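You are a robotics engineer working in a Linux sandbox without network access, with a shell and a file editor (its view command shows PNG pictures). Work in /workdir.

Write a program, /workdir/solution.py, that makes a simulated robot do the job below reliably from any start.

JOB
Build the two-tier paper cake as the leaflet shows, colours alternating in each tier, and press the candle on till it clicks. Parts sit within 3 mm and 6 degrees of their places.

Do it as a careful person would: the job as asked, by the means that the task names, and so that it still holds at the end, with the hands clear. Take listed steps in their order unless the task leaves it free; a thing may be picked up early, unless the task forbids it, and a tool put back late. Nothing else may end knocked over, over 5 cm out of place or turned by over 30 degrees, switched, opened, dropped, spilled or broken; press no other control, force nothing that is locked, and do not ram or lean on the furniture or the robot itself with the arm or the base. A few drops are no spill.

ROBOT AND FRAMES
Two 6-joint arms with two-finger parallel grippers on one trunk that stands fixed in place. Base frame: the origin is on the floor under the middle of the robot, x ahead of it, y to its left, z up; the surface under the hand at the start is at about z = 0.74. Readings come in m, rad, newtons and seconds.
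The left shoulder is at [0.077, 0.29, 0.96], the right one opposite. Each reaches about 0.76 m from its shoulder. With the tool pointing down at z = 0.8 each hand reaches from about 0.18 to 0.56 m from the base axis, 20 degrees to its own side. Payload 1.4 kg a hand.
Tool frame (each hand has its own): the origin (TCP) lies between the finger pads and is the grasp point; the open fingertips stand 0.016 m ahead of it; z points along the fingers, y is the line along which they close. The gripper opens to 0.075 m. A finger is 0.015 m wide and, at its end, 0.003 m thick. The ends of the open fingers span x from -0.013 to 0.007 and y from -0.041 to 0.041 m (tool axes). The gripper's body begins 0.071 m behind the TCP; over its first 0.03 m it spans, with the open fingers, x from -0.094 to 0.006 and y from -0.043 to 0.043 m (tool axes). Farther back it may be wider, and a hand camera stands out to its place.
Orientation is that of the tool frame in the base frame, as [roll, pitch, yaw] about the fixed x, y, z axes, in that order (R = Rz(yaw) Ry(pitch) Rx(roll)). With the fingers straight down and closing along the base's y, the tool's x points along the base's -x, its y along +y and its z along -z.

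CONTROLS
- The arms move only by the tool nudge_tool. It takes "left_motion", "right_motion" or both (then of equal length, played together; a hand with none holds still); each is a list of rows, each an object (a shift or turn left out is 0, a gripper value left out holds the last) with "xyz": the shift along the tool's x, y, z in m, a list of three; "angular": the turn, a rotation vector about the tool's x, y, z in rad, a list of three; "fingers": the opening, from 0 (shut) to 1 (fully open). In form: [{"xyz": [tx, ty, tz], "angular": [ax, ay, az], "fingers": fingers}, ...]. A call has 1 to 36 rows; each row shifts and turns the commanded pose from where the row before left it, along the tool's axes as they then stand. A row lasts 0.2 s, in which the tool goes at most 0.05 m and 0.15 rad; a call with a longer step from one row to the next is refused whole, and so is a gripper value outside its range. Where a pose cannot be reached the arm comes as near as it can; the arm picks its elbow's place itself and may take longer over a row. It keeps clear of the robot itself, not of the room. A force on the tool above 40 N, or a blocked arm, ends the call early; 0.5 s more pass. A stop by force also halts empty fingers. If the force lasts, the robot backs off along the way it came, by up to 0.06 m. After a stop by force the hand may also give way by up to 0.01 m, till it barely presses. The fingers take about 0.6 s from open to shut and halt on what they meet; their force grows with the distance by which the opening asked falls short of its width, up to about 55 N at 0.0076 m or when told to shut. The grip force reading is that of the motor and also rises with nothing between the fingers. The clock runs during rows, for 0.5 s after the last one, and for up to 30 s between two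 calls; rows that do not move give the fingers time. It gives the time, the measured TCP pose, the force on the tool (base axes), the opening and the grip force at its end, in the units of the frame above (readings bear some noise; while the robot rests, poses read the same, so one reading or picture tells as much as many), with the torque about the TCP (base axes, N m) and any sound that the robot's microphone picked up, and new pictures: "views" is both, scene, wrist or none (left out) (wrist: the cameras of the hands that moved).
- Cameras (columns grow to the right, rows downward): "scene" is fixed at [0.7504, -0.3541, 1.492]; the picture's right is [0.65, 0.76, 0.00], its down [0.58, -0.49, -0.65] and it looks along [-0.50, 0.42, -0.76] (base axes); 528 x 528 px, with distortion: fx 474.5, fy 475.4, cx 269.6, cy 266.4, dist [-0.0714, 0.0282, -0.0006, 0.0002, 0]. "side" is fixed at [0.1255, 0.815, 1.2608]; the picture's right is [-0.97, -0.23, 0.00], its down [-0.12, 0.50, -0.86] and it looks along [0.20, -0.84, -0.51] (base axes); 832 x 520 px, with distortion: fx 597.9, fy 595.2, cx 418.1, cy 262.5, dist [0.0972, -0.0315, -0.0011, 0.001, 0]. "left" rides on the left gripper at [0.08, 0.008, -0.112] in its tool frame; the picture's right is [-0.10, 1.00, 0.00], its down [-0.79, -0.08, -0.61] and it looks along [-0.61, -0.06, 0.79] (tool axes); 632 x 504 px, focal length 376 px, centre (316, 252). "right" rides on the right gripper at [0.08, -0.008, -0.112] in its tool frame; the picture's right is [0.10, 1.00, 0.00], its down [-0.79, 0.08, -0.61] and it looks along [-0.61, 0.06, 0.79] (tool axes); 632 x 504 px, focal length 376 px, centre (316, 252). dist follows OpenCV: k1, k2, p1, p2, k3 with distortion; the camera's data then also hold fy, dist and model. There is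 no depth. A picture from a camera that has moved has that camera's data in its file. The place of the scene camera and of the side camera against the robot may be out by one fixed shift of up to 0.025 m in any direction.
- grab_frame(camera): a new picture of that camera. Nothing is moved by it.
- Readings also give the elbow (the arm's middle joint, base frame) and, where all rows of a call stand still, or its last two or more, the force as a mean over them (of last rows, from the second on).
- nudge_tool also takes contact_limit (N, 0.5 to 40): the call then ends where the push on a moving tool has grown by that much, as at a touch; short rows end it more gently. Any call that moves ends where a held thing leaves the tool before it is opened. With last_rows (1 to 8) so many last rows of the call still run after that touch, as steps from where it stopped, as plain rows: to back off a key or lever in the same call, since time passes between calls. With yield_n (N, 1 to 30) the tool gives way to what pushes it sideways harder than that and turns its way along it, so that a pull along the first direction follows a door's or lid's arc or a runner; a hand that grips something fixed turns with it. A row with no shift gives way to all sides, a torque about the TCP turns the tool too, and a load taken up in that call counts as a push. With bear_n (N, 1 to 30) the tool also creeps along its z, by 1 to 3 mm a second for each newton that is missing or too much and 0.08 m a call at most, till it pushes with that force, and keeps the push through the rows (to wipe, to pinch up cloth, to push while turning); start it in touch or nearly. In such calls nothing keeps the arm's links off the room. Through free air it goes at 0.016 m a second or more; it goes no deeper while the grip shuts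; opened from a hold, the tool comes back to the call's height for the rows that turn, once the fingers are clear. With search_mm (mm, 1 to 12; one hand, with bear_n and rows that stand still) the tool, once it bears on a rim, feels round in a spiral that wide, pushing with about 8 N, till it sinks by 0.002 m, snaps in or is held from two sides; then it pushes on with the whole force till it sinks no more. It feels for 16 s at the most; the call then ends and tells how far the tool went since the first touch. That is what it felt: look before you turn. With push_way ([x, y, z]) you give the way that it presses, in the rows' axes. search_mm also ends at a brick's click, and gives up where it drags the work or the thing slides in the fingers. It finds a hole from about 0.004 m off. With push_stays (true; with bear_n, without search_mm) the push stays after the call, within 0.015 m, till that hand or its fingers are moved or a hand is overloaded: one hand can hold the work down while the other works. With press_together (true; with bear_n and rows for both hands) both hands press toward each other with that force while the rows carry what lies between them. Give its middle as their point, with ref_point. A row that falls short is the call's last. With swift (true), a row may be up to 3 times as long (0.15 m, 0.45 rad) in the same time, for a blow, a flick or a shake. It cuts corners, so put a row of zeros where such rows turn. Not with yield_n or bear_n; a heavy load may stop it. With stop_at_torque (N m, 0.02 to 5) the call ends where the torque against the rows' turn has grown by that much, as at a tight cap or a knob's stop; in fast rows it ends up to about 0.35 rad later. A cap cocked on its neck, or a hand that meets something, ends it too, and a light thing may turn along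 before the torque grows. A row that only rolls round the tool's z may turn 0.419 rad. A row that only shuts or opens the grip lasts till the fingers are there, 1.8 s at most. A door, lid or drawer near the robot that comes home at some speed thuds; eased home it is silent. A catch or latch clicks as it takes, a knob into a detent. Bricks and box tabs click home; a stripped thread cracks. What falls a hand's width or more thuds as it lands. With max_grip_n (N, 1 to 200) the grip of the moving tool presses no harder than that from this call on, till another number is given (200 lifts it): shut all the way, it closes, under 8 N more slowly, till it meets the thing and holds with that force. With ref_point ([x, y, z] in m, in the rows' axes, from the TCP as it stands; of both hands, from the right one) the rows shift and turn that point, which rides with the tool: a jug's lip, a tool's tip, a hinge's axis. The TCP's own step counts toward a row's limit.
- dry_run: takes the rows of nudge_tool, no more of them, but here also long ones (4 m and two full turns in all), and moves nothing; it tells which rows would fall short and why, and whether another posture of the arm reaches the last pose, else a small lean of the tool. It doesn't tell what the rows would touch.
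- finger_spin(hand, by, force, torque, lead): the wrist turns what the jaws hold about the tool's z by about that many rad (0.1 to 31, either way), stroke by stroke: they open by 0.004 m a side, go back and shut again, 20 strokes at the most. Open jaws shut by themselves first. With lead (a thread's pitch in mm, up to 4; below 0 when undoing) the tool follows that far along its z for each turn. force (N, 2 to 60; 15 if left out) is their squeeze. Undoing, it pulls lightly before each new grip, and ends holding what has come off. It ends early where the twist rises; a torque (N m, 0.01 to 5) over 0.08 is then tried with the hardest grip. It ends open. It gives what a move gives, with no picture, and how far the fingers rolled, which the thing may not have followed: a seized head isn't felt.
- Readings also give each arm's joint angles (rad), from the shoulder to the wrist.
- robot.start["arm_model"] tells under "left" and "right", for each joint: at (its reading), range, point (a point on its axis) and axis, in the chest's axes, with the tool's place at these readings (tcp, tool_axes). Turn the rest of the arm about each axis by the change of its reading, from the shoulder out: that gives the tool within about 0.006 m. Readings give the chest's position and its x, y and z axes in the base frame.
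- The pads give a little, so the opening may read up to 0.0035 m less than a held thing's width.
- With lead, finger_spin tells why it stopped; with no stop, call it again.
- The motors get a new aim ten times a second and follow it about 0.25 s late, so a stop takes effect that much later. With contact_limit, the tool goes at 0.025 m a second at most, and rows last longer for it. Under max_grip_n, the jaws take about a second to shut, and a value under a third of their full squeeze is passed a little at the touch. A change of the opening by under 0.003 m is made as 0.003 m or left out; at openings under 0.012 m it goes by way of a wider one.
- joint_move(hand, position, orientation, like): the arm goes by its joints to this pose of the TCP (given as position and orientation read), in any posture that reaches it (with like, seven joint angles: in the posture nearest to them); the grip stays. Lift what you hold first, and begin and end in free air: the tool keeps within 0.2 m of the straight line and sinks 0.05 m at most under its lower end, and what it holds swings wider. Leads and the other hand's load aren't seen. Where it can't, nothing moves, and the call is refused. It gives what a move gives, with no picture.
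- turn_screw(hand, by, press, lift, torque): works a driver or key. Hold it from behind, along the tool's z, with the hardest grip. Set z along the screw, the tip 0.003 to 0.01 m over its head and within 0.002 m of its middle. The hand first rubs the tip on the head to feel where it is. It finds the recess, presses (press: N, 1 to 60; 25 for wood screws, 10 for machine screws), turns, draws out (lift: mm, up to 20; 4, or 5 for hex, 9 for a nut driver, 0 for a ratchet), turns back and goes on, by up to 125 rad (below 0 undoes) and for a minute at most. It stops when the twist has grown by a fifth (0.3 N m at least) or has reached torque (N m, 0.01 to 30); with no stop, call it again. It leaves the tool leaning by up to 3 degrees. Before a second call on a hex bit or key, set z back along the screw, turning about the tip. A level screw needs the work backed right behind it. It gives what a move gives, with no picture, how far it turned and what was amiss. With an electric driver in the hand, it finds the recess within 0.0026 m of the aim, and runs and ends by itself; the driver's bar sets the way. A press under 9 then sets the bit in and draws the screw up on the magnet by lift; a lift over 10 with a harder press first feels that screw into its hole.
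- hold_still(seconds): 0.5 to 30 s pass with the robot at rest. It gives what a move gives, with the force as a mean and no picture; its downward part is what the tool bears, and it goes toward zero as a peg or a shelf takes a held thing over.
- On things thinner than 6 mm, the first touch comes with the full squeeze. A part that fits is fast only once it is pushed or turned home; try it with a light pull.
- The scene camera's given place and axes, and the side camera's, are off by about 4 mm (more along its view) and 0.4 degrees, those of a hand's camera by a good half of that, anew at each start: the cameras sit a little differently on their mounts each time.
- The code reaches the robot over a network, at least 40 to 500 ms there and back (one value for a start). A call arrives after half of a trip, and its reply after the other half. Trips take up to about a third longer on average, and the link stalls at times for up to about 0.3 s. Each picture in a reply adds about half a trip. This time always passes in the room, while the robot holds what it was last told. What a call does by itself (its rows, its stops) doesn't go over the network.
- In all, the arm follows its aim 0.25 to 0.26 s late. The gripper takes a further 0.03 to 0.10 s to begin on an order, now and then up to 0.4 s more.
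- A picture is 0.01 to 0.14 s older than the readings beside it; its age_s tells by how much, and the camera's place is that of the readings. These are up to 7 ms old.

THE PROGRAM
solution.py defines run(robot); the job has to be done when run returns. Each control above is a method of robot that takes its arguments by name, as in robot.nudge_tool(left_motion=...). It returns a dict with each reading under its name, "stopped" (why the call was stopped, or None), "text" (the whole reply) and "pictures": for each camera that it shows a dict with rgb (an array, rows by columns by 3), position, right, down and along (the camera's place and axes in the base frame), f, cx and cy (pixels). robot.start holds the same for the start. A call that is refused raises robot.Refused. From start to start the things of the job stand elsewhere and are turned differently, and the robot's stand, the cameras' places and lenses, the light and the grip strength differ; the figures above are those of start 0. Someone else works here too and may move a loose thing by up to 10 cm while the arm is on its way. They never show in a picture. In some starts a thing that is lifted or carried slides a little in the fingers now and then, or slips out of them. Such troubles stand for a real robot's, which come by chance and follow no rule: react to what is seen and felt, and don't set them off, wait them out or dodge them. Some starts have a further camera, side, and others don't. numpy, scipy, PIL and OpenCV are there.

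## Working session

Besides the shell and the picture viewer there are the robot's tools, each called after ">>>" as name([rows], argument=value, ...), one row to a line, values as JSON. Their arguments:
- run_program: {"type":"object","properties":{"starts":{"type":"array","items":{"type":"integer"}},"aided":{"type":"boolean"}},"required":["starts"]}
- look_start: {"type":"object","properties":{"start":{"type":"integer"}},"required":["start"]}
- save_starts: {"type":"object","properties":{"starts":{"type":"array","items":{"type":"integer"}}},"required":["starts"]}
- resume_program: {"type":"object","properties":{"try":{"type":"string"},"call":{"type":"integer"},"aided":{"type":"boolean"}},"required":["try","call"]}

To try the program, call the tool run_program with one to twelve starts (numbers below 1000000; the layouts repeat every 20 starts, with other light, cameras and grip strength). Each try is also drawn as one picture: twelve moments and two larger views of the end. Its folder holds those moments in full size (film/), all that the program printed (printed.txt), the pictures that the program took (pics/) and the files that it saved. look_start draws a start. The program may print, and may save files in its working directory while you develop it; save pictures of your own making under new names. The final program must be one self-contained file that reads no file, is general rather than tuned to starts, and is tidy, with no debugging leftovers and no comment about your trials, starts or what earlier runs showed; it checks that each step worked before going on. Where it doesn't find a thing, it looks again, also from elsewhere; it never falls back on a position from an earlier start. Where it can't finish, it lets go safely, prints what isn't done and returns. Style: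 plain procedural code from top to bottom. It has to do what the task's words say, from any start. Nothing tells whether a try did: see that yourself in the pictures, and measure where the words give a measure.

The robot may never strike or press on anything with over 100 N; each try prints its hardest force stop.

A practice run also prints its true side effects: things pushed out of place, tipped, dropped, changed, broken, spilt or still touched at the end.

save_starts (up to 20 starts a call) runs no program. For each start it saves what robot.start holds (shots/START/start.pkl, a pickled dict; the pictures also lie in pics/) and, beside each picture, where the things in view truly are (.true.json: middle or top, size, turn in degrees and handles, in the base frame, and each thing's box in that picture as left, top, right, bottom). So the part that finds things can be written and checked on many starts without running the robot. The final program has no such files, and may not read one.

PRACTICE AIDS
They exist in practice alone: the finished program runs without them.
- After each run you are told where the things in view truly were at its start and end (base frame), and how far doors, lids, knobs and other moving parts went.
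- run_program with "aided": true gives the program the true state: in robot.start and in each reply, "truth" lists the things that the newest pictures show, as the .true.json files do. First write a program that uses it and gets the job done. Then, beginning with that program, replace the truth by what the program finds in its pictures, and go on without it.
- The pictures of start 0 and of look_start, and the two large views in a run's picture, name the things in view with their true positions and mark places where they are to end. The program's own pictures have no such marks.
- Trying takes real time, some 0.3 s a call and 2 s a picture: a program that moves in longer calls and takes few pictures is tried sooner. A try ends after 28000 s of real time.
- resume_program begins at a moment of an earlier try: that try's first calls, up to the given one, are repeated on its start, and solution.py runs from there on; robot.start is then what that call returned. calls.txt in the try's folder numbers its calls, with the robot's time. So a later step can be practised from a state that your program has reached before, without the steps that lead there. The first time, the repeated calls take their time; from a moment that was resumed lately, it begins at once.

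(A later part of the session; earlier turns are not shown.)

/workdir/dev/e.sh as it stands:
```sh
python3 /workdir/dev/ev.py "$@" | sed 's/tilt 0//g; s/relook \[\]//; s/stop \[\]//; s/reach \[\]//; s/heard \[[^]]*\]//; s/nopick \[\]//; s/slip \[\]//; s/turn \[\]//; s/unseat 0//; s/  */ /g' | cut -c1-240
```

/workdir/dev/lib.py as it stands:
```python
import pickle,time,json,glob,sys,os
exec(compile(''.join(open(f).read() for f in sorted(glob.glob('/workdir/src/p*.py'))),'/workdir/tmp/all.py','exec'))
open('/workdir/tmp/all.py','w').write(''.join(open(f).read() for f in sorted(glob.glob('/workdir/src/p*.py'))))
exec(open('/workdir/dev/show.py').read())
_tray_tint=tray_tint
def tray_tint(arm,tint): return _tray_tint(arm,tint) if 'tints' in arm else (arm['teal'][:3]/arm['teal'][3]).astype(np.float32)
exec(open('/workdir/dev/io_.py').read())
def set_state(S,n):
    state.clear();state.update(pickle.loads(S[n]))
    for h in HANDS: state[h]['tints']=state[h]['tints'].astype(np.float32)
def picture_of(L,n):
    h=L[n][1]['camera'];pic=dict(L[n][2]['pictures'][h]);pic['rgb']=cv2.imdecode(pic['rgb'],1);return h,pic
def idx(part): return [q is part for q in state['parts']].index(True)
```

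>>> run_program(starts=[512,513,514,515,516,517,518,519,520,533,539,531], aided=true)

```text
start 512: the program ran to its end; ended at 1150 s after 607 calls; force stops 0; side effects: none; picture: runs/054_start512/film.png
truly, at the start (base frame, m): gold cake drum middle [0.447, 0.093, 0.804], turned -90.0 degrees; large pink cake wedge middle [0.327, 0.261, 0.772], turned 0.0 degrees; large brown cake wedge middle [0.33, 0.341, 0.772], turned -180.0 degrees; large pink cake wedge middle [0.425, 0.341, 0.772], turned 0.0 degrees; large brown cake wedge middle [0.327, 0.421, 0.772], turned 0.0 degrees; large pink cake wedge middle [0.428, 0.421, 0.772], turned -180.0 degrees; large brown cake wedge middle [0.428, 0.261, 0.772], turned -180.0 degrees; large pink cake wedge middle [0.523, 0.261, 0.772], turned 0.0 degrees; large brown cake wedge middle [0.526, 0.341, 0.772], turned -180.0 degrees; small tier board middle [0.519, -0.245, 0.777], turned -32.0 degrees; small yellow cake wedge middle [0.325, -0.08, 0.768], turned 9.0 degrees; small white cake wedge middle [0.325, -0.159, 0.768], turned -7.0 degrees; small yellow cake wedge middle [0.395, -0.079, 0.768], turned -11.0 degrees; small white cake wedge middle [0.326, -0.24, 0.768], turned 6.0 degrees; small yellow cake wedge middle [0.396, -0.24, 0.768], turned 12.0 degrees; small white cake wedge middle [0.395, -0.159, 0.768], turned -4.0 degrees
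truly, at the end (base frame, m): gold cake drum middle [0.447, 0.093, 0.804], turned -90.0 degrees; large pink cake wedge middle [0.448, 0.042, 0.784], turned -90.0 degrees; large brown cake wedge middle [0.482, 0.057, 0.784], turned -45.0 degrees; large pink cake wedge middle [0.496, 0.093, 0.784], turned 0.0 degrees; large brown cake wedge middle [0.412, 0.059, 0.784], turned -135.0 degrees; large pink cake wedge middle [0.397, 0.094, 0.784], turned 180.0 degrees; large brown cake wedge middle [0.412, 0.128, 0.784], turned 135.0 degrees; large pink cake wedge middle [0.446, 0.142, 0.784], turned 90.0 degrees; large brown cake wedge middle [0.482, 0.13, 0.784], turned 45.0 degrees; small tier board middle [0.447, 0.094, 0.823], turned 72.0 degrees; small yellow cake wedge middle [0.447, 0.063, 0.824], turned -91.0 degrees; small white cake wedge middle [0.448, 0.126, 0.824], turned 89.0 degrees; small yellow cake wedge middle [0.474, 0.111, 0.824], turned 30.0 degrees; small white cake wedge middle [0.421, 0.078, 0.824], turned -150.0 degrees; small yellow cake wedge middle [0.421, 0.109, 0.824], turned 150.0 degrees; small white cake wedge middle [0.475, 0.079, 0.824], turned -30.0 degrees
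The cake is built and the candle has clicked home.
calls 607 cpu 85 MB 216

start 513: the program ran to its end; ended at 1396 s after 699 calls; force stops 0; side effects: none; picture: runs/054_start513/film.png
truly, at the start (base frame, m): gold cake drum middle [0.55, 0.11, 0.804], turned -90.0 degrees; large pink cake wedge middle [0.43, 0.278, 0.772], turned 0.0 degrees; large brown cake wedge middle [0.433, 0.358, 0.772], turned -180.0 degrees; large pink cake wedge middle [0.528, 0.358, 0.772], turned 0.0 degrees; large brown cake wedge middle [0.43, 0.438, 0.772], turned 0.0 degrees; large pink cake wedge middle [0.531, 0.438, 0.772], turned -180.0 degrees; large brown cake wedge middle [0.532, 0.278, 0.772], turned -180.0 degrees; large pink cake wedge middle [0.626, 0.278, 0.772], turned 0.0 degrees; large brown cake wedge middle [0.629, 0.358, 0.772], turned -180.0 degrees; small tier board middle [0.622, -0.193, 0.778], turned 171.0 degrees; small yellow cake wedge middle [0.427, -0.062, 0.768], turned 9.0 degrees; small white cake wedge middle [0.427, -0.141, 0.768], turned -7.0 degrees; small yellow cake wedge middle [0.497, -0.061, 0.768], turned -11.0 degrees; small white cake wedge middle [0.427, -0.222, 0.768], turned 6.0 degrees; small yellow cake wedge middle [0.496, -0.178, 0.768], turned -148.0 degrees; small white cake wedge middle [0.657, -0.073, 0.768], turned 1.0 degrees
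truly, at the end (base frame, m): gold cake drum middle [0.55, 0.11, 0.804], turned -90.0 degrees; large pink cake wedge middle [0.549, 0.16, 0.784], turned 91.0 degrees; large brown cake wedge middle [0.585, 0.145, 0.784], turned 46.0 degrees; large pink cake wedge middle [0.501, 0.111, 0.784], turned 180.0 degrees; large brown cake wedge middle [0.586, 0.076, 0.784], turned -44.0 degrees; large pink cake wedge middle [0.551, 0.061, 0.784], turned -90.0 degrees; large brown cake wedge middle [0.514, 0.146, 0.784], turned 135.0 degrees; large pink cake wedge middle [0.599, 0.111, 0.784], turned 1.0 degrees; large brown cake wedge middle [0.515, 0.074, 0.784], turned -135.0 degrees; small tier board middle [0.551, 0.111, 0.823], turned -160.0 degrees; small yellow cake wedge middle [0.522, 0.126, 0.824], turned 151.0 degrees; small white cake wedge middle [0.577, 0.096, 0.824], turned -28.0 degrees; small yellow cake wedge middle [0.577, 0.127, 0.824], turned 31.0 degrees; small white cake wedge middle [0.525, 0.095, 0.824], turned -149.0 degrees; small yellow cake wedge middle [0.551, 0.08, 0.824], turned -89.0 degrees; small white cake wedge middle [0.549, 0.141, 0.824], turned 91.0 degrees
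The cake is built and the candle has clicked home.
calls 699 cpu 146 MB 216

start 514: the program ran to its end; ended at 1163 s after 555 calls; force stops 0; side effects: none; picture: runs/054_start514/film.png
truly, at the start (base frame, m): gold cake drum middle [0.505, 0.076, 0.804], turned -90.0 degrees; large pink cake wedge middle [0.386, 0.245, 0.772], turned 0.0 degrees; large brown cake wedge middle [0.39, 0.325, 0.772], turned 180.0 degrees; large pink cake wedge middle [0.485, 0.324, 0.772], turned 0.0 degrees; large brown cake wedge middle [0.387, 0.405, 0.772], turned 0.0 degrees; large pink cake wedge middle [0.488, 0.404, 0.772], turned 180.0 degrees; large brown cake wedge middle [0.488, 0.244, 0.772], turned 180.0 degrees; large pink cake wedge middle [0.582, 0.244, 0.772], turned 0.0 degrees; large brown cake wedge middle [0.586, 0.324, 0.772], turned 180.0 degrees; small tier board middle [0.552, -0.224, 0.778], turned -90.0 degrees; small yellow cake wedge middle [0.381, -0.096, 0.768], turned 9.0 degrees; small white cake wedge middle [0.381, -0.175, 0.768], turned -7.0 degrees; small yellow cake wedge middle [0.451, -0.095, 0.768], turned -11.0 degrees; small white cake wedge middle [0.381, -0.256, 0.768], turned 6.0 degrees; small yellow cake wedge middle [0.451, -0.256, 0.768], turned 12.0 degrees; small white cake wedge middle [0.451, -0.175, 0.768], turned -4.0 degrees
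truly, at the end (base frame, m): gold cake drum middle [0.505, 0.076, 0.804], turned -90.0 degrees; large pink cake wedge middle [0.504, 0.027, 0.784], turned -91.0 degrees; large brown cake wedge middle [0.54, 0.11, 0.784], turned 44.0 degrees; large pink cake wedge middle [0.506, 0.125, 0.784], turned 89.0 degrees; large brown cake wedge middle [0.54, 0.041, 0.784], turned -46.0 degrees; large pink cake wedge middle [0.455, 0.077, 0.784], turned 180.0 degrees; large brown cake wedge middle [0.47, 0.041, 0.784], turned -135.0 degrees; large pink cake wedge middle [0.554, 0.076, 0.784], turned -1.0 degrees; large brown cake wedge middle [0.471, 0.111, 0.784], turned 134.0 degrees; small tier board middle [0.505, 0.076, 0.823], turned -60.0 degrees; small yellow cake wedge middle [0.532, 0.091, 0.824], turned 29.0 degrees; small white cake wedge middle [0.505, 0.107, 0.824], turned 90.0 degrees; small yellow cake wedge middle [0.504, 0.045, 0.824], turned -91.0 degrees; small white cake wedge middle [0.478, 0.061, 0.824], turned -151.0 degrees; small yellow cake wedge middle [0.476, 0.092, 0.824], turned 149.0 degrees; small white cake wedge middle [0.531, 0.06, 0.824], turned -31.0 degrees
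The cake is built and the candle has clicked home.
calls 555 cpu 83 MB 203

start 515: the program ran to its end; ended at 1399 s after 611 calls; force stops 0; side effects: none; picture: runs/054_start515/film.png
truly, at the start (base frame, m): gold cake drum middle [0.493, 0.062, 0.804], turned -91.0 degrees; large pink cake wedge middle [0.375, 0.231, 0.772], turned -1.0 degrees; large brown cake wedge middle [0.379, 0.311, 0.772], turned 179.0 degrees; large pink cake wedge middle [0.474, 0.311, 0.772], turned -1.0 degrees; large brown cake wedge middle [0.376, 0.391, 0.772], turned -1.0 degrees; large pink cake wedge middle [0.477, 0.39, 0.772], turned 179.0 degrees; large brown cake wedge middle [0.476, 0.23, 0.772], turned 179.0 degrees; large pink cake wedge middle [0.571, 0.23, 0.772], turned -1.0 degrees; large brown cake wedge middle [0.575, 0.31, 0.772], turned 179.0 degrees; small tier board middle [0.559, -0.225, 0.778], turned -71.0 degrees; small yellow cake wedge middle [0.369, -0.109, 0.768], turned 8.0 degrees; small white cake wedge middle [0.368, -0.188, 0.768], turned -8.0 degrees; small yellow cake wedge middle [0.439, -0.109, 0.768], turned -12.0 degrees; small white cake wedge middle [0.367, -0.269, 0.768], turned 5.0 degrees; small yellow cake wedge middle [0.437, -0.27, 0.768], turned 11.0 degrees; small white cake wedge middle [0.438, -0.189, 0.768], turned -5.0 degrees
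truly, at the end (base frame, m): gold cake drum middle [0.493, 0.062, 0.804], turned -91.0 degrees; large pink cake wedge middle [0.493, 0.112, 0.784], turned 90.0 degrees; large brown cake wedge middle [0.528, 0.098, 0.784], turned 45.0 degrees; large pink cake wedge middle [0.492, 0.013, 0.784], turned -91.0 degrees; large brown cake wedge middle [0.528, 0.027, 0.784], turned -46.0 degrees; large pink cake wedge middle [0.442, 0.063, 0.784], turned 179.0 degrees; large brown cake wedge middle [0.458, 0.028, 0.784], turned -136.0 degrees; large pink cake wedge middle [0.542, 0.063, 0.784], turned -1.0 degrees; large brown cake wedge middle [0.458, 0.098, 0.784], turned 135.0 degrees; small tier board middle [0.493, 0.063, 0.823], turned -42.0 degrees; small yellow cake wedge middle [0.521, 0.078, 0.824], turned 29.0 degrees; small white cake wedge middle [0.492, 0.094, 0.824], turned 89.0 degrees; small yellow cake wedge middle [0.491, 0.032, 0.824], turned -91.0 degrees; small white cake wedge middle [0.465, 0.048, 0.824], turned -151.0 degrees; small yellow cake wedge middle [0.466, 0.08, 0.824], turned 149.0 degrees; small white cake wedge middle [0.519, 0.046, 0.824], turned -31.0 degrees
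The cake is built and the candle has clicked home.
calls 611 cpu 80 MB 217

start 516: the program ran to its end; ended at 1152 s after 566 calls; force stops 0; side effects: none; picture: runs/054_start516/film.png
truly, at the start (base frame, m): gold cake drum middle [0.391, 0.13, 0.804], turned -90.0 degrees; large pink cake wedge middle [0.271, 0.297, 0.772], turned 0.0 degrees; large brown cake wedge middle [0.273, 0.377, 0.772], turned -180.0 degrees; large pink cake wedge middle [0.368, 0.378, 0.772], turned 0.0 degrees; large brown cake wedge middle [0.27, 0.457, 0.772], turned 0.0 degrees; large pink cake wedge middle [0.371, 0.458, 0.772], turned -180.0 degrees; large brown cake wedge middle [0.372, 0.298, 0.772], turned -180.0 degrees; large pink cake wedge middle [0.467, 0.299, 0.772], turned 0.0 degrees; large brown cake wedge middle [0.469, 0.379, 0.772], turned -180.0 degrees; small tier board middle [0.44, -0.134, 0.778], turned 88.0 degrees; small yellow cake wedge middle [0.27, -0.043, 0.768], turned 9.0 degrees; small white cake wedge middle [0.27, -0.122, 0.768], turned -7.0 degrees; small yellow cake wedge middle [0.34, -0.042, 0.768], turned -11.0 degrees; small white cake wedge middle [0.271, -0.203, 0.768], turned 6.0 degrees; small yellow cake wedge middle [0.341, -0.203, 0.768], turned 12.0 degrees; small white cake wedge middle [0.34, -0.122, 0.768], turned -4.0 degrees
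truly, at the end (base frame, m): gold cake drum middle [0.391, 0.13, 0.804], turned -90.0 degrees; large pink cake wedge middle [0.392, 0.081, 0.784], turned -90.0 degrees; large brown cake wedge middle [0.356, 0.164, 0.784], turned 136.0 degrees; large pink cake wedge middle [0.441, 0.132, 0.784], turned 1.0 degrees; large brown cake wedge middle [0.426, 0.096, 0.784], turned -44.0 degrees; large pink cake wedge middle [0.341, 0.13, 0.784], turned -179.0 degrees; large brown cake wedge middle [0.356, 0.095, 0.784], turned -135.0 degrees; large pink cake wedge middle [0.39, 0.18, 0.784], turned 91.0 degrees; large brown cake wedge middle [0.424, 0.166, 0.784], turned 46.0 degrees; small tier board middle [0.391, 0.129, 0.823], turned 56.0 degrees; small yellow cake wedge middle [0.363, 0.146, 0.824], turned 149.0 degrees; small white cake wedge middle [0.391, 0.16, 0.824], turned 89.0 degrees; small yellow cake wedge middle [0.419, 0.145, 0.824], turned 31.0 degrees; small white cake wedge middle [0.365, 0.113, 0.824], turned -150.0 degrees; small yellow cake wedge middle [0.392, 0.097, 0.824], turned -90.0 degrees; small white cake wedge middle [0.419, 0.115, 0.824], turned -30.0 degrees
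The cake is built and the candle has clicked home.
calls 566 cpu 83 MB 214

start 517: the program ran to its end; ended at 1099 s after 617 calls; force stops 0; side effects: none; picture: runs/054_start517/film.png
truly, at the start (base frame, m): gold cake drum middle [0.4, 0.119, 0.804], turned -92.0 degrees; large pink cake wedge middle [0.285, 0.291, 0.772], turned -2.0 degrees; large brown cake wedge middle [0.291, 0.371, 0.772], turned 178.0 degrees; large pink cake wedge middle [0.386, 0.368, 0.772], turned -2.0 degrees; large brown cake wedge middle [0.291, 0.451, 0.772], turned -2.0 degrees; large pink cake wedge middle [0.392, 0.448, 0.772], turned 178.0 degrees; large brown cake wedge middle [0.387, 0.288, 0.772], turned 178.0 degrees; large pink cake wedge middle [0.481, 0.285, 0.772], turned -2.0 degrees; large brown cake wedge middle [0.487, 0.364, 0.772], turned 178.0 degrees; small tier board middle [0.465, -0.207, 0.778], turned 68.0 degrees; small yellow cake wedge middle [0.271, -0.049, 0.768], turned 7.0 degrees; small white cake wedge middle [0.269, -0.128, 0.768], turned -9.0 degrees; small yellow cake wedge middle [0.341, -0.051, 0.768], turned -13.0 degrees; small white cake wedge middle [0.266, -0.209, 0.768], turned 4.0 degrees; small yellow cake wedge middle [0.336, -0.212, 0.768], turned 10.0 degrees; small white cake wedge middle [0.339, -0.131, 0.768], turned -6.0 degrees
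truly, at the end (base frame, m): gold cake drum middle [0.4, 0.119, 0.804], turned -92.0 degrees; large pink cake wedge middle [0.397, 0.069, 0.784], turned -92.0 degrees; large brown cake wedge middle [0.435, 0.154, 0.784], turned 43.0 degrees; large pink cake wedge middle [0.449, 0.117, 0.784], turned -2.0 degrees; large brown cake wedge middle [0.433, 0.083, 0.784], turned -48.0 degrees; large pink cake wedge middle [0.35, 0.121, 0.784], turned 178.0 degrees; large brown cake wedge middle [0.362, 0.085, 0.784], turned -137.0 degrees; large pink cake wedge middle [0.401, 0.168, 0.784], turned 88.0 degrees; large brown cake wedge middle [0.364, 0.155, 0.784], turned 133.0 degrees; small tier board middle [0.4, 0.119, 0.823], turned 172.0 degrees; small yellow cake wedge middle [0.372, 0.136, 0.824], turned 148.0 degrees; small white cake wedge middle [0.4, 0.15, 0.824], turned 87.0 degrees; small yellow cake wedge middle [0.428, 0.135, 0.824], turned 27.0 degrees; small white cake wedge middle [0.373, 0.106, 0.824], turned -152.0 degrees; small yellow cake wedge middle [0.399, 0.088, 0.824], turned -92.0 degrees; small white cake wedge middle [0.426, 0.103, 0.824], turned -34.0 degrees
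The cake is built and the candle has clicked home.
calls 617 cpu 85 MB 214

start 518: the program ran to its end; ended at 1167 s after 570 calls; force stops 0; side effects: none; picture: runs/054_start518/film.png
truly, at the start (base frame, m): gold cake drum middle [0.388, 0.093, 0.804], turned -88.0 degrees; large pink cake wedge middle [0.261, 0.256, 0.772], turned 2.0 degrees; large brown cake wedge middle [0.261, 0.336, 0.772], turned -178.0 degrees; large pink cake wedge middle [0.356, 0.34, 0.772], turned 2.0 degrees; large brown cake wedge middle [0.255, 0.416, 0.772], turned 2.0 degrees; large pink cake wedge middle [0.356, 0.42, 0.772], turned -178.0 degrees; large brown cake wedge middle [0.363, 0.261, 0.772], turned -178.0 degrees; large pink cake wedge middle [0.457, 0.265, 0.772], turned 2.0 degrees; large brown cake wedge middle [0.457, 0.345, 0.772], turned -178.0 degrees; small tier board middle [0.449, -0.204, 0.778], turned -88.0 degrees; small yellow cake wedge middle [0.273, -0.084, 0.768], turned 11.0 degrees; small white cake wedge middle [0.276, -0.163, 0.768], turned -5.0 degrees; small yellow cake wedge middle [0.343, -0.08, 0.768], turned -9.0 degrees; small white cake wedge middle [0.279, -0.244, 0.768], turned 8.0 degrees; small yellow cake wedge middle [0.349, -0.241, 0.768], turned 14.0 degrees; small white cake wedge middle [0.346, -0.16, 0.768], turned -2.0 degrees
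truly, at the end (base frame, m): gold cake drum middle [0.388, 0.093, 0.804], turned -88.0 degrees; large pink cake wedge middle [0.437, 0.096, 0.784], turned 4.0 degrees; large brown cake wedge middle [0.351, 0.127, 0.784], turned 139.0 degrees; large pink cake wedge middle [0.384, 0.143, 0.784], turned 94.0 degrees; large brown cake wedge middle [0.421, 0.13, 0.784], turned 49.0 degrees; large pink cake wedge middle [0.338, 0.09, 0.784], turned -176.0 degrees; large brown cake wedge middle [0.424, 0.06, 0.784], turned -42.0 degrees; large pink cake wedge middle [0.389, 0.044, 0.784], turned -87.0 degrees; large brown cake wedge middle [0.354, 0.056, 0.784], turned -131.0 degrees; small tier board middle [0.388, 0.093, 0.823], turned 107.0 degrees; small yellow cake wedge middle [0.391, 0.062, 0.824], turned -86.0 degrees; small white cake wedge middle [0.417, 0.08, 0.824], turned -26.0 degrees; small yellow cake wedge middle [0.414, 0.111, 0.824], turned 33.0 degrees; small white cake wedge middle [0.362, 0.076, 0.824], turned -146.0 degrees; small yellow cake wedge middle [0.359, 0.107, 0.824], turned 153.0 degrees; small white cake wedge middle [0.386, 0.124, 0.824], turned 94.0 degrees
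The cake is built and the candle has clicked home.
calls 570 cpu 87 MB 214

start 519: the program ran to its end; ended at 1195 s after 639 calls; force stops 0; side effects: none; picture: runs/054_start519/film.png
truly, at the start (base frame, m): gold cake drum middle [0.512, 0.069, 0.804], turned 102.0 degrees; large pink cake wedge middle [0.436, 0.242, 0.772], turned -2.0 degrees; large brown cake wedge middle [0.442, 0.321, 0.772], turned 178.0 degrees; large pink cake wedge middle [0.537, 0.318, 0.772], turned -2.0 degrees; large brown cake wedge middle [0.442, 0.401, 0.772], turned -2.0 degrees; large pink cake wedge middle [0.543, 0.398, 0.772], turned 178.0 degrees; large brown cake wedge middle [0.537, 0.238, 0.772], turned 178.0 degrees; large pink cake wedge middle [0.632, 0.235, 0.772], turned -2.0 degrees; large brown cake wedge middle [0.638, 0.314, 0.772], turned 178.0 degrees; small tier board middle [0.587, -0.232, 0.778], turned -92.0 degrees; small yellow cake wedge middle [0.42, -0.099, 0.768], turned 7.0 degrees; small white cake wedge middle [0.418, -0.178, 0.768], turned -9.0 degrees; small yellow cake wedge middle [0.49, -0.1, 0.768], turned -13.0 degrees; small white cake wedge middle [0.415, -0.258, 0.768], turned 4.0 degrees; small yellow cake wedge middle [0.485, -0.261, 0.768], turned 10.0 degrees; small white cake wedge middle [0.487, -0.18, 0.768], turned -6.0 degrees
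truly, at the end (base frame, m): gold cake drum middle [0.512, 0.069, 0.804], turned 102.0 degrees; large pink cake wedge middle [0.514, 0.118, 0.784], turned 88.0 degrees; large brown cake wedge middle [0.549, 0.102, 0.784], turned 43.0 degrees; large pink cake wedge middle [0.509, 0.019, 0.784], turned -93.0 degrees; large brown cake wedge middle [0.544, 0.032, 0.784], turned -48.0 degrees; large pink cake wedge middle [0.463, 0.071, 0.784], turned 178.0 degrees; large brown cake wedge middle [0.478, 0.106, 0.784], turned 133.0 degrees; large pink cake wedge middle [0.561, 0.066, 0.784], turned -3.0 degrees; large brown cake wedge middle [0.475, 0.035, 0.784], turned -138.0 degrees; small tier board middle [0.513, 0.069, 0.823], turned -63.0 degrees; small yellow cake wedge middle [0.541, 0.084, 0.824], turned 28.0 degrees; small white cake wedge middle [0.515, 0.101, 0.824], turned 87.0 degrees; small yellow cake wedge middle [0.511, 0.038, 0.824], turned -92.0 degrees; small white cake wedge middle [0.484, 0.055, 0.824], turned -155.0 degrees; small yellow cake wedge middle [0.487, 0.088, 0.824], turned 147.0 degrees; small white cake wedge middle [0.539, 0.053, 0.824], turned -32.0 degrees
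the pink part slipped out of the fingers
The cake is built and the candle has clicked home.
calls 639 cpu 109 MB 223

start 520: the program ran to its end; ended at 1209 s after 667 calls; force stops 0; side effects: none; picture: runs/054_start520/film.png
truly, at the start (base frame, m): gold cake drum middle [0.27, 0.071, 0.804], turned 4.0 degrees; large pink cake wedge middle [0.211, 0.233, 0.772], turned 1.0 degrees; large brown cake wedge middle [0.212, 0.313, 0.772], turned -179.0 degrees; large pink cake wedge middle [0.307, 0.315, 0.772], turned 1.0 degrees; large brown cake wedge middle [0.207, 0.393, 0.772], turned 1.0 degrees; large pink cake wedge middle [0.309, 0.396, 0.772], turned -179.0 degrees; large brown cake wedge middle [0.312, 0.236, 0.772], turned -179.0 degrees; large pink cake wedge middle [0.407, 0.238, 0.772], turned 1.0 degrees; large brown cake wedge middle [0.408, 0.318, 0.772], turned -179.0 degrees; small tier board middle [0.389, -0.231, 0.778], turned -89.0 degrees; small yellow cake wedge middle [0.215, -0.107, 0.768], turned 10.0 degrees; small white cake wedge middle [0.217, -0.186, 0.768], turned -6.0 degrees; small yellow cake wedge middle [0.285, -0.105, 0.768], turned -10.0 degrees; small white cake wedge middle [0.219, -0.267, 0.768], turned 7.0 degrees; small yellow cake wedge middle [0.289, -0.266, 0.768], turned 13.0 degrees; small white cake wedge middle [0.287, -0.185, 0.768], turned -3.0 degrees
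truly, at the end (base frame, m): gold cake drum middle [0.27, 0.071, 0.804], turned 4.0 degrees; large pink cake wedge middle [0.268, 0.12, 0.784], turned 91.0 degrees; large brown cake wedge middle [0.234, 0.105, 0.784], turned 136.0 degrees; large pink cake wedge middle [0.27, 0.021, 0.784], turned -89.0 degrees; large brown cake wedge middle [0.303, 0.106, 0.784], turned 46.0 degrees; large pink cake wedge middle [0.22, 0.07, 0.784], turned -179.0 degrees; large brown cake wedge middle [0.235, 0.036, 0.784], turned -135.0 degrees; large pink cake wedge middle [0.319, 0.072, 0.784], turned 1.0 degrees; large brown cake wedge middle [0.306, 0.037, 0.784], turned -44.0 degrees; small tier board middle [0.27, 0.071, 0.823], turned 62.0 degrees; small yellow cake wedge middle [0.27, 0.04, 0.824], turned -89.0 degrees; small white cake wedge middle [0.243, 0.055, 0.824], turned -149.0 degrees; small yellow cake wedge middle [0.297, 0.088, 0.824], turned 32.0 degrees; small white cake wedge middle [0.298, 0.056, 0.824], turned -28.0 degrees; small yellow cake wedge middle [0.242, 0.086, 0.824], turned 152.0 degrees; small white cake wedge middle [0.268, 0.103, 0.824], turned 92.0 degrees
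The cake is built and the candle has clicked home.
calls 667 cpu 114 MB 216

start 533: the program ran to its end; ended at 1404 s after 710 calls; force stops 0; side effects: none; picture: runs/054_start533/film.png
truly, at the start (base frame, m): gold cake drum middle [0.55, 0.11, 0.804], turned -90.0 degrees; large pink cake wedge middle [0.43, 0.278, 0.772], turned 0.0 degrees; large brown cake wedge middle [0.433, 0.358, 0.772], turned -180.0 degrees; large pink cake wedge middle [0.528, 0.358, 0.772], turned 0.0 degrees; large brown cake wedge middle [0.43, 0.438, 0.772], turned 0.0 degrees; large pink cake wedge middle [0.531, 0.438, 0.772], turned -180.0 degrees; large brown cake wedge middle [0.532, 0.278, 0.772], turned -180.0 degrees; large pink cake wedge middle [0.626, 0.278, 0.772], turned 0.0 degrees; large brown cake wedge middle [0.629, 0.358, 0.772], turned -180.0 degrees; small tier board middle [0.622, -0.193, 0.778], turned 171.0 degrees; small yellow cake wedge middle [0.427, -0.062, 0.768], turned 9.0 degrees; small white cake wedge middle [0.427, -0.141, 0.768], turned -7.0 degrees; small yellow cake wedge middle [0.497, -0.061, 0.768], turned -11.0 degrees; small white cake wedge middle [0.427, -0.222, 0.768], turned 6.0 degrees; small yellow cake wedge middle [0.496, -0.178, 0.768], turned -148.0 degrees; small white cake wedge middle [0.657, -0.073, 0.768], turned 1.0 degrees
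truly, at the end (base frame, m): gold cake drum middle [0.55, 0.11, 0.804], turned -90.0 degrees; large pink cake wedge middle [0.549, 0.16, 0.784], turned 90.0 degrees; large brown cake wedge middle [0.584, 0.145, 0.784], turned 45.0 degrees; large pink cake wedge middle [0.5, 0.111, 0.784], turned -180.0 degrees; large brown cake wedge middle [0.584, 0.075, 0.784], turned -45.0 degrees; large pink cake wedge middle [0.55, 0.061, 0.784], turned -90.0 degrees; large brown cake wedge middle [0.514, 0.146, 0.784], turned 135.0 degrees; large pink cake wedge middle [0.599, 0.109, 0.784], turned 0.0 degrees; large brown cake wedge middle [0.514, 0.075, 0.784], turned -135.0 degrees; small tier board middle [0.551, 0.11, 0.823], turned -159.0 degrees; small yellow cake wedge middle [0.523, 0.126, 0.824], turned 150.0 degrees; small white cake wedge middle [0.577, 0.095, 0.824], turned -31.0 degrees; small yellow cake wedge middle [0.578, 0.126, 0.824], turned 29.0 degrees; small white cake wedge middle [0.524, 0.095, 0.824], turned -150.0 degrees; small yellow cake wedge middle [0.55, 0.078, 0.824], turned -92.0 degrees; small white cake wedge middle [0.551, 0.141, 0.824], turned 89.0 degrees
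The cake is built and the candle has clicked home.
calls 710 cpu 134 MB 216

start 539: the program ran to its end; ended at 1322 s after 613 calls; force stops 0; side effects: none; picture: runs/054_start539/film.png
truly, at the start (base frame, m): gold cake drum middle [0.512, 0.069, 0.804], turned 102.0 degrees; large pink cake wedge middle [0.436, 0.242, 0.772], turned -2.0 degrees; large brown cake wedge middle [0.442, 0.321, 0.772], turned 178.0 degrees; large pink cake wedge middle [0.537, 0.318, 0.772], turned -2.0 degrees; large brown cake wedge middle [0.442, 0.401, 0.772], turned -2.0 degrees; large pink cake wedge middle [0.543, 0.398, 0.772], turned 178.0 degrees; large brown cake wedge middle [0.537, 0.238, 0.772], turned 178.0 degrees; large pink cake wedge middle [0.632, 0.235, 0.772], turned -2.0 degrees; large brown cake wedge middle [0.638, 0.314, 0.772], turned 178.0 degrees; small tier board middle [0.587, -0.232, 0.778], turned -92.0 degrees; small yellow cake wedge middle [0.42, -0.099, 0.768], turned 7.0 degrees; small white cake wedge middle [0.418, -0.178, 0.768], turned -9.0 degrees; small yellow cake wedge middle [0.49, -0.1, 0.768], turned -13.0 degrees; small white cake wedge middle [0.415, -0.258, 0.768], turned 4.0 degrees; small yellow cake wedge middle [0.485, -0.261, 0.768], turned 10.0 degrees; small white cake wedge middle [0.487, -0.18, 0.768], turned -6.0 degrees
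truly, at the end (base frame, m): gold cake drum middle [0.512, 0.069, 0.804], turned 102.0 degrees; large pink cake wedge middle [0.513, 0.118, 0.784], turned 88.0 degrees; large brown cake wedge middle [0.477, 0.034, 0.784], turned -137.0 degrees; large pink cake wedge middle [0.511, 0.018, 0.784], turned -91.0 degrees; large brown cake wedge middle [0.546, 0.032, 0.784], turned -47.0 degrees; large pink cake wedge middle [0.463, 0.071, 0.784], turned 178.0 degrees; large brown cake wedge middle [0.478, 0.105, 0.784], turned 133.0 degrees; large pink cake wedge middle [0.561, 0.067, 0.784], turned -2.0 degrees; large brown cake wedge middle [0.548, 0.104, 0.784], turned 43.0 degrees; small tier board middle [0.512, 0.069, 0.823], turned -46.0 degrees; small yellow cake wedge middle [0.539, 0.084, 0.824], turned 30.0 degrees; small white cake wedge middle [0.512, 0.1, 0.824], turned 89.0 degrees; small yellow cake wedge middle [0.51, 0.037, 0.824], turned -90.0 degrees; small white cake wedge middle [0.485, 0.055, 0.824], turned -152.0 degrees; small yellow cake wedge middle [0.485, 0.086, 0.824], turned 149.0 degrees; small white cake wedge middle [0.537, 0.052, 0.824], turned -31.0 degrees
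The cake is built and the candle has clicked home.
calls 613 cpu 88 MB 218

start 531: the program ran to its end; ended at 1260 s after 710 calls; force stops 0; side effects: none; picture: runs/054_start531/film.png
truly, at the start (base frame, m): gold cake drum middle [0.326, 0.06, 0.804], turned -88.0 degrees; large pink cake wedge middle [0.2, 0.223, 0.772], turned 2.0 degrees; large brown cake wedge middle [0.2, 0.303, 0.772], turned -178.0 degrees; large pink cake wedge middle [0.294, 0.307, 0.772], turned 2.0 degrees; large brown cake wedge middle [0.193, 0.382, 0.772], turned 2.0 degrees; large pink cake wedge middle [0.294, 0.387, 0.772], turned -178.0 degrees; large brown cake wedge middle [0.301, 0.227, 0.772], turned -178.0 degrees; large pink cake wedge middle [0.396, 0.231, 0.772], turned 2.0 degrees; large brown cake wedge middle [0.396, 0.311, 0.772], turned -178.0 degrees; small tier board middle [0.387, -0.238, 0.778], turned -88.0 degrees; small yellow cake wedge middle [0.211, -0.118, 0.768], turned 11.0 degrees; small white cake wedge middle [0.214, -0.197, 0.768], turned -5.0 degrees; small yellow cake wedge middle [0.281, -0.114, 0.768], turned -9.0 degrees; small white cake wedge middle [0.217, -0.277, 0.768], turned 8.0 degrees; small yellow cake wedge middle [0.287, -0.275, 0.768], turned 14.0 degrees; small white cake wedge middle [0.284, -0.194, 0.768], turned -2.0 degrees
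truly, at the end (base frame, m): gold cake drum middle [0.326, 0.06, 0.804], turned -88.0 degrees; large pink cake wedge middle [0.323, 0.109, 0.784], turned 92.0 degrees; large brown cake wedge middle [0.361, 0.026, 0.784], turned -43.0 degrees; large pink cake wedge middle [0.327, 0.01, 0.784], turned -88.0 degrees; large brown cake wedge middle [0.36, 0.097, 0.784], turned 47.0 degrees; large pink cake wedge middle [0.276, 0.058, 0.784], turned -178.0 degrees; large brown cake wedge middle [0.293, 0.024, 0.784], turned -133.0 degrees; large pink cake wedge middle [0.375, 0.062, 0.784], turned 2.0 degrees; large brown cake wedge middle [0.289, 0.094, 0.784], turned 137.0 degrees; small tier board middle [0.326, 0.06, 0.823], turned -146.0 degrees; small yellow cake wedge middle [0.328, 0.029, 0.824], turned -88.0 degrees; small white cake wedge middle [0.3, 0.044, 0.824], turned -147.0 degrees; small yellow cake wedge middle [0.353, 0.077, 0.824], turned 33.0 degrees; small white cake wedge middle [0.354, 0.045, 0.824], turned -28.0 degrees; small yellow cake wedge middle [0.298, 0.075, 0.824], turned 153.0 degrees; small white cake wedge middle [0.325, 0.092, 0.824], turned 93.0 degrees
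the pink part slipped out of the fingers
The cake is built and the candle has clicked home.
calls 710 cpu 146 MB 313
```

```bash
cd /workdir; bash dev/e.sh 054; OMP_NUM_THREADS=1 python3 dev/t_strict.py 054; grep -h "diff\|STRAIN" runs/054*/trace.txt | awk '{printf "%s ",($3=="SIGHT")?$NF:$4"/"$5"/"$6";"}'
```

```text
054_start512 large 8/8 max 1.9mm 0.1deg small 6/6 max 1.9mm 1.6deg phase 0.5 | plans 17 relay 0 insp 5 trim 3 nopick ['199'] est 1.7/1.5 [] OK
054_start513 large 8/8 max 1.6mm 0.6deg small 6/6 max 2.6mm 0.6deg phase 1.0 | plans 20 relay 3 insp 5 trim 1 nopick ['650'] est 1.4/1.4 [] OK
054_start514 large 8/8 max 0.7mm 0.6deg small 6/6 max 1.8mm 0.7deg phase -0.1 | plans 17 relay 0 insp 6 trim 0 relook ['464'] est 1.1/1.3 [] OK
054_start515 large 8/8 max 1.7mm 0.8deg small 6/6 max 2.0mm 0.8deg phase -1.6 | plans 16 relay 0 insp 5 trim 0 est 1.2/0.9 [] OK
054_start516 large 8/8 max 1.4mm 1.1deg small 6/6 max 1.8mm 1.9deg phase -0.2 | plans 16 relay 0 insp 6 trim 0 turn ['-2.1', '-0.4'] est 1.6/2.1 [] OK
054_start517 large 8/8 max 2.2mm 1.1deg small 6/6 max 2.3mm 2.5deg phase 0.3 | plans 16 relay 0 insp 7 trim 2 turn ['-1.5', '-0.1'] est 1.5/1.7 [] OK
054_start518 large 8/8 max 1.6mm 1.1deg small 6/6 max 1.0mm 1.5deg phase 1.6 | plans 17 relay 0 insp 5 trim 1 nopick ['104'] est 1.5/1.6 [] OK
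054_start519 large 8/8 max 1.2mm 1.0deg small 6/6 max 2.1mm 1.5deg phase -0.5 | plans 18 relay 2 insp 6 trim 0 turn ['6.2', '0.3'] slip ['100'] est 1.7/2.1 [] OK
054_start520 large 8/8 max 1.5mm 1.2deg small 6/6 max 1.2mm 0.7deg phase 0.5 | plans 17 relay 1 insp 5 trim 1 est 1.7/1.2 [] OK
054_start531 large 8/8 max 1.4mm 0.2deg small 6/6 max 1.2mm 0.8deg phase -0.0 | plans 20 relay 3 insp 6 trim 0 turn ['2.0', '0.1'] slip ['174'] est 1.5/0.6 [] OK
054_start533 large 8/8 max 1.4mm 0.2deg small 6/6 max 1.7mm 1.7deg phase -0.1 | plans 18 relay 2 insp 6 trim 0 turn ['2.1', '-0.0'] est 1.5/1.9 [] OK
054_start539 large 8/8 max 1.5mm 0.5deg small 6/6 max 1.8mm 2.3deg phase -0.8 | plans 17 relay 0 insp 6 trim 0 turn ['2.8', '-0.0'] relook ['573'] nopick ['199'] est 1.5/1.5 [] OK
12 large | small/board | small/drum | small/drum+phase | board off | twist | mean radial L, S
mean [ 1.37  1.28  1.57  1.72  0.53  0.49 -0.17 -0.33]
p90  [ 1.69  1.6   1.96  2.02  0.78  1.15  0.04 -0.16]
max  [ 1.72  1.63  2.11  2.34  0.84  1.38  0.13 -0.14]
1.4 False/2.6/3.4; 1.1 False/3.8/4.0; 0.9 False/3.5/4.3; 0.7 False/3.7/4.2; 1.5 False/3.6/4.9; 0.6 False/4.1/4.0; 1.0 False/3.8/3.7; 1.1 False/5.0/4.5; 0.9 False/4.8/4.9; 1.0 False/3.1/6.1; 1.2 False/4.3/4.1; 0.9 False/3.5/4.1; 
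```

```bash
cd /workdir; rm -rf tmp/src_v15; cp -r src tmp/src_v15; cat src/p*.py > solution.py; python3 -m py_compile solution.py && echo compiled; awk 'length>120' solution.py; grep -n "open(\|pickle\|truth\|/workdir\|^class " solution.py; sed -n '/^def sight_drum/,/^def recentre/p;/^def take_bearings/,/^def build/p' solution.py; tail -30 solution.py; ls -d runs/*start20[0-9][0-9] 2>/dev/null | head; rm -rf runs/054*/pics runs/04[0-6]*/log.stream; df -h . | tail -1
```

```text
compiled
def sight_drum(hand, place, twist):
    """Look for the drum at a place. Give where it is, going by the readings alone, or None."""
    if look_at(place, 330, hand, twist) and (only("drum")["match"] or 0) > GOOD_MATCH:
        return carried(read_pose(state["reply"], hand) @ inv(tool_now(hand)), middle_of(only("drum")))
    return None


def link_arms():
    """Show the drum to both hands: it has no look-alike, so it ties their views together. False if it isn't found.

    The last look repeats the first. If the drum has been moved in between, the tie is false and is made anew.
    """
    for _ in range(4):
        search([only("drum")])
        if only("drum")["doubt"]:
            return False
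        place = middle_of(only("drum"))
        clear_filter()
        sights = [sight_drum(hand, place, twist) for hand, twist in VIEWS_OF_DRUM]
        if all(sight is not None for sight in sights) and norm(sights[0] - sights[-1]) < 8:
            break
    state["linked"] = True
    return True


def recentre():
def take_bearings():
    """Find the parts, and choose how the cake is to be turned. Give the reason if that fails."""
    for hand in HANDS:
        study(hand, state["robot"].start["pictures"][hand])
    for hand in HANDS:
        anchor(hand)
        park(hand)
    for _ in range(3):
        if not link_arms():
            return "the drum was not found"
        recentre()
        search(state["parts"])
        if not strained():
            break
    headings = [heading(part["pose"]) for part in known_parts() if part["kind"] in LARGE]
    state["phase"] = np.angle(np.exp(4j * np.array(headings)).sum()) / 4
    return None


def build():
        set_fingers(hand, gap_now(hand) + OPEN_BY)
        park(hand)


def report(trouble):
    missing = [part["kind"] for part in state["parts"][1:] if part["seat"] is None]
    crooked = [part["kind"] for part in seated() if misfit(part) > 1 and not part["doubt"]]
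    if trouble:
        print(f"Not done, as {trouble}. Not on the cake: {', '.join(missing) or 'nothing'}.")
    elif crooked:
        print(f"The cake is built, but these parts may not sit right: {', '.join(crooked)}.")
    elif not state["clicked"]:
        print("The cake is built and the candle is down, but no click was heard.")
    else:
        print("The cake is built and the candle has clicked home.")


def run(robot):
    state.update(robot=robot, reply=robot.start, working=None, clicked=False, falls={})
    state.update({hand: load_arm(robot.start, hand) for hand in HANDS})
    clear_filter()
    try:
        trouble = take_bearings() or build()
    except Exception as error:
        trouble = f"a step failed: {error}"
    try:
        withdraw()
    except (robot.Refused, InterruptedError) as error:
        print(f"The hand could not be taken clear: {error}")
    report(trouble)
/dev/vda        252G   57G   25G  70% /
```

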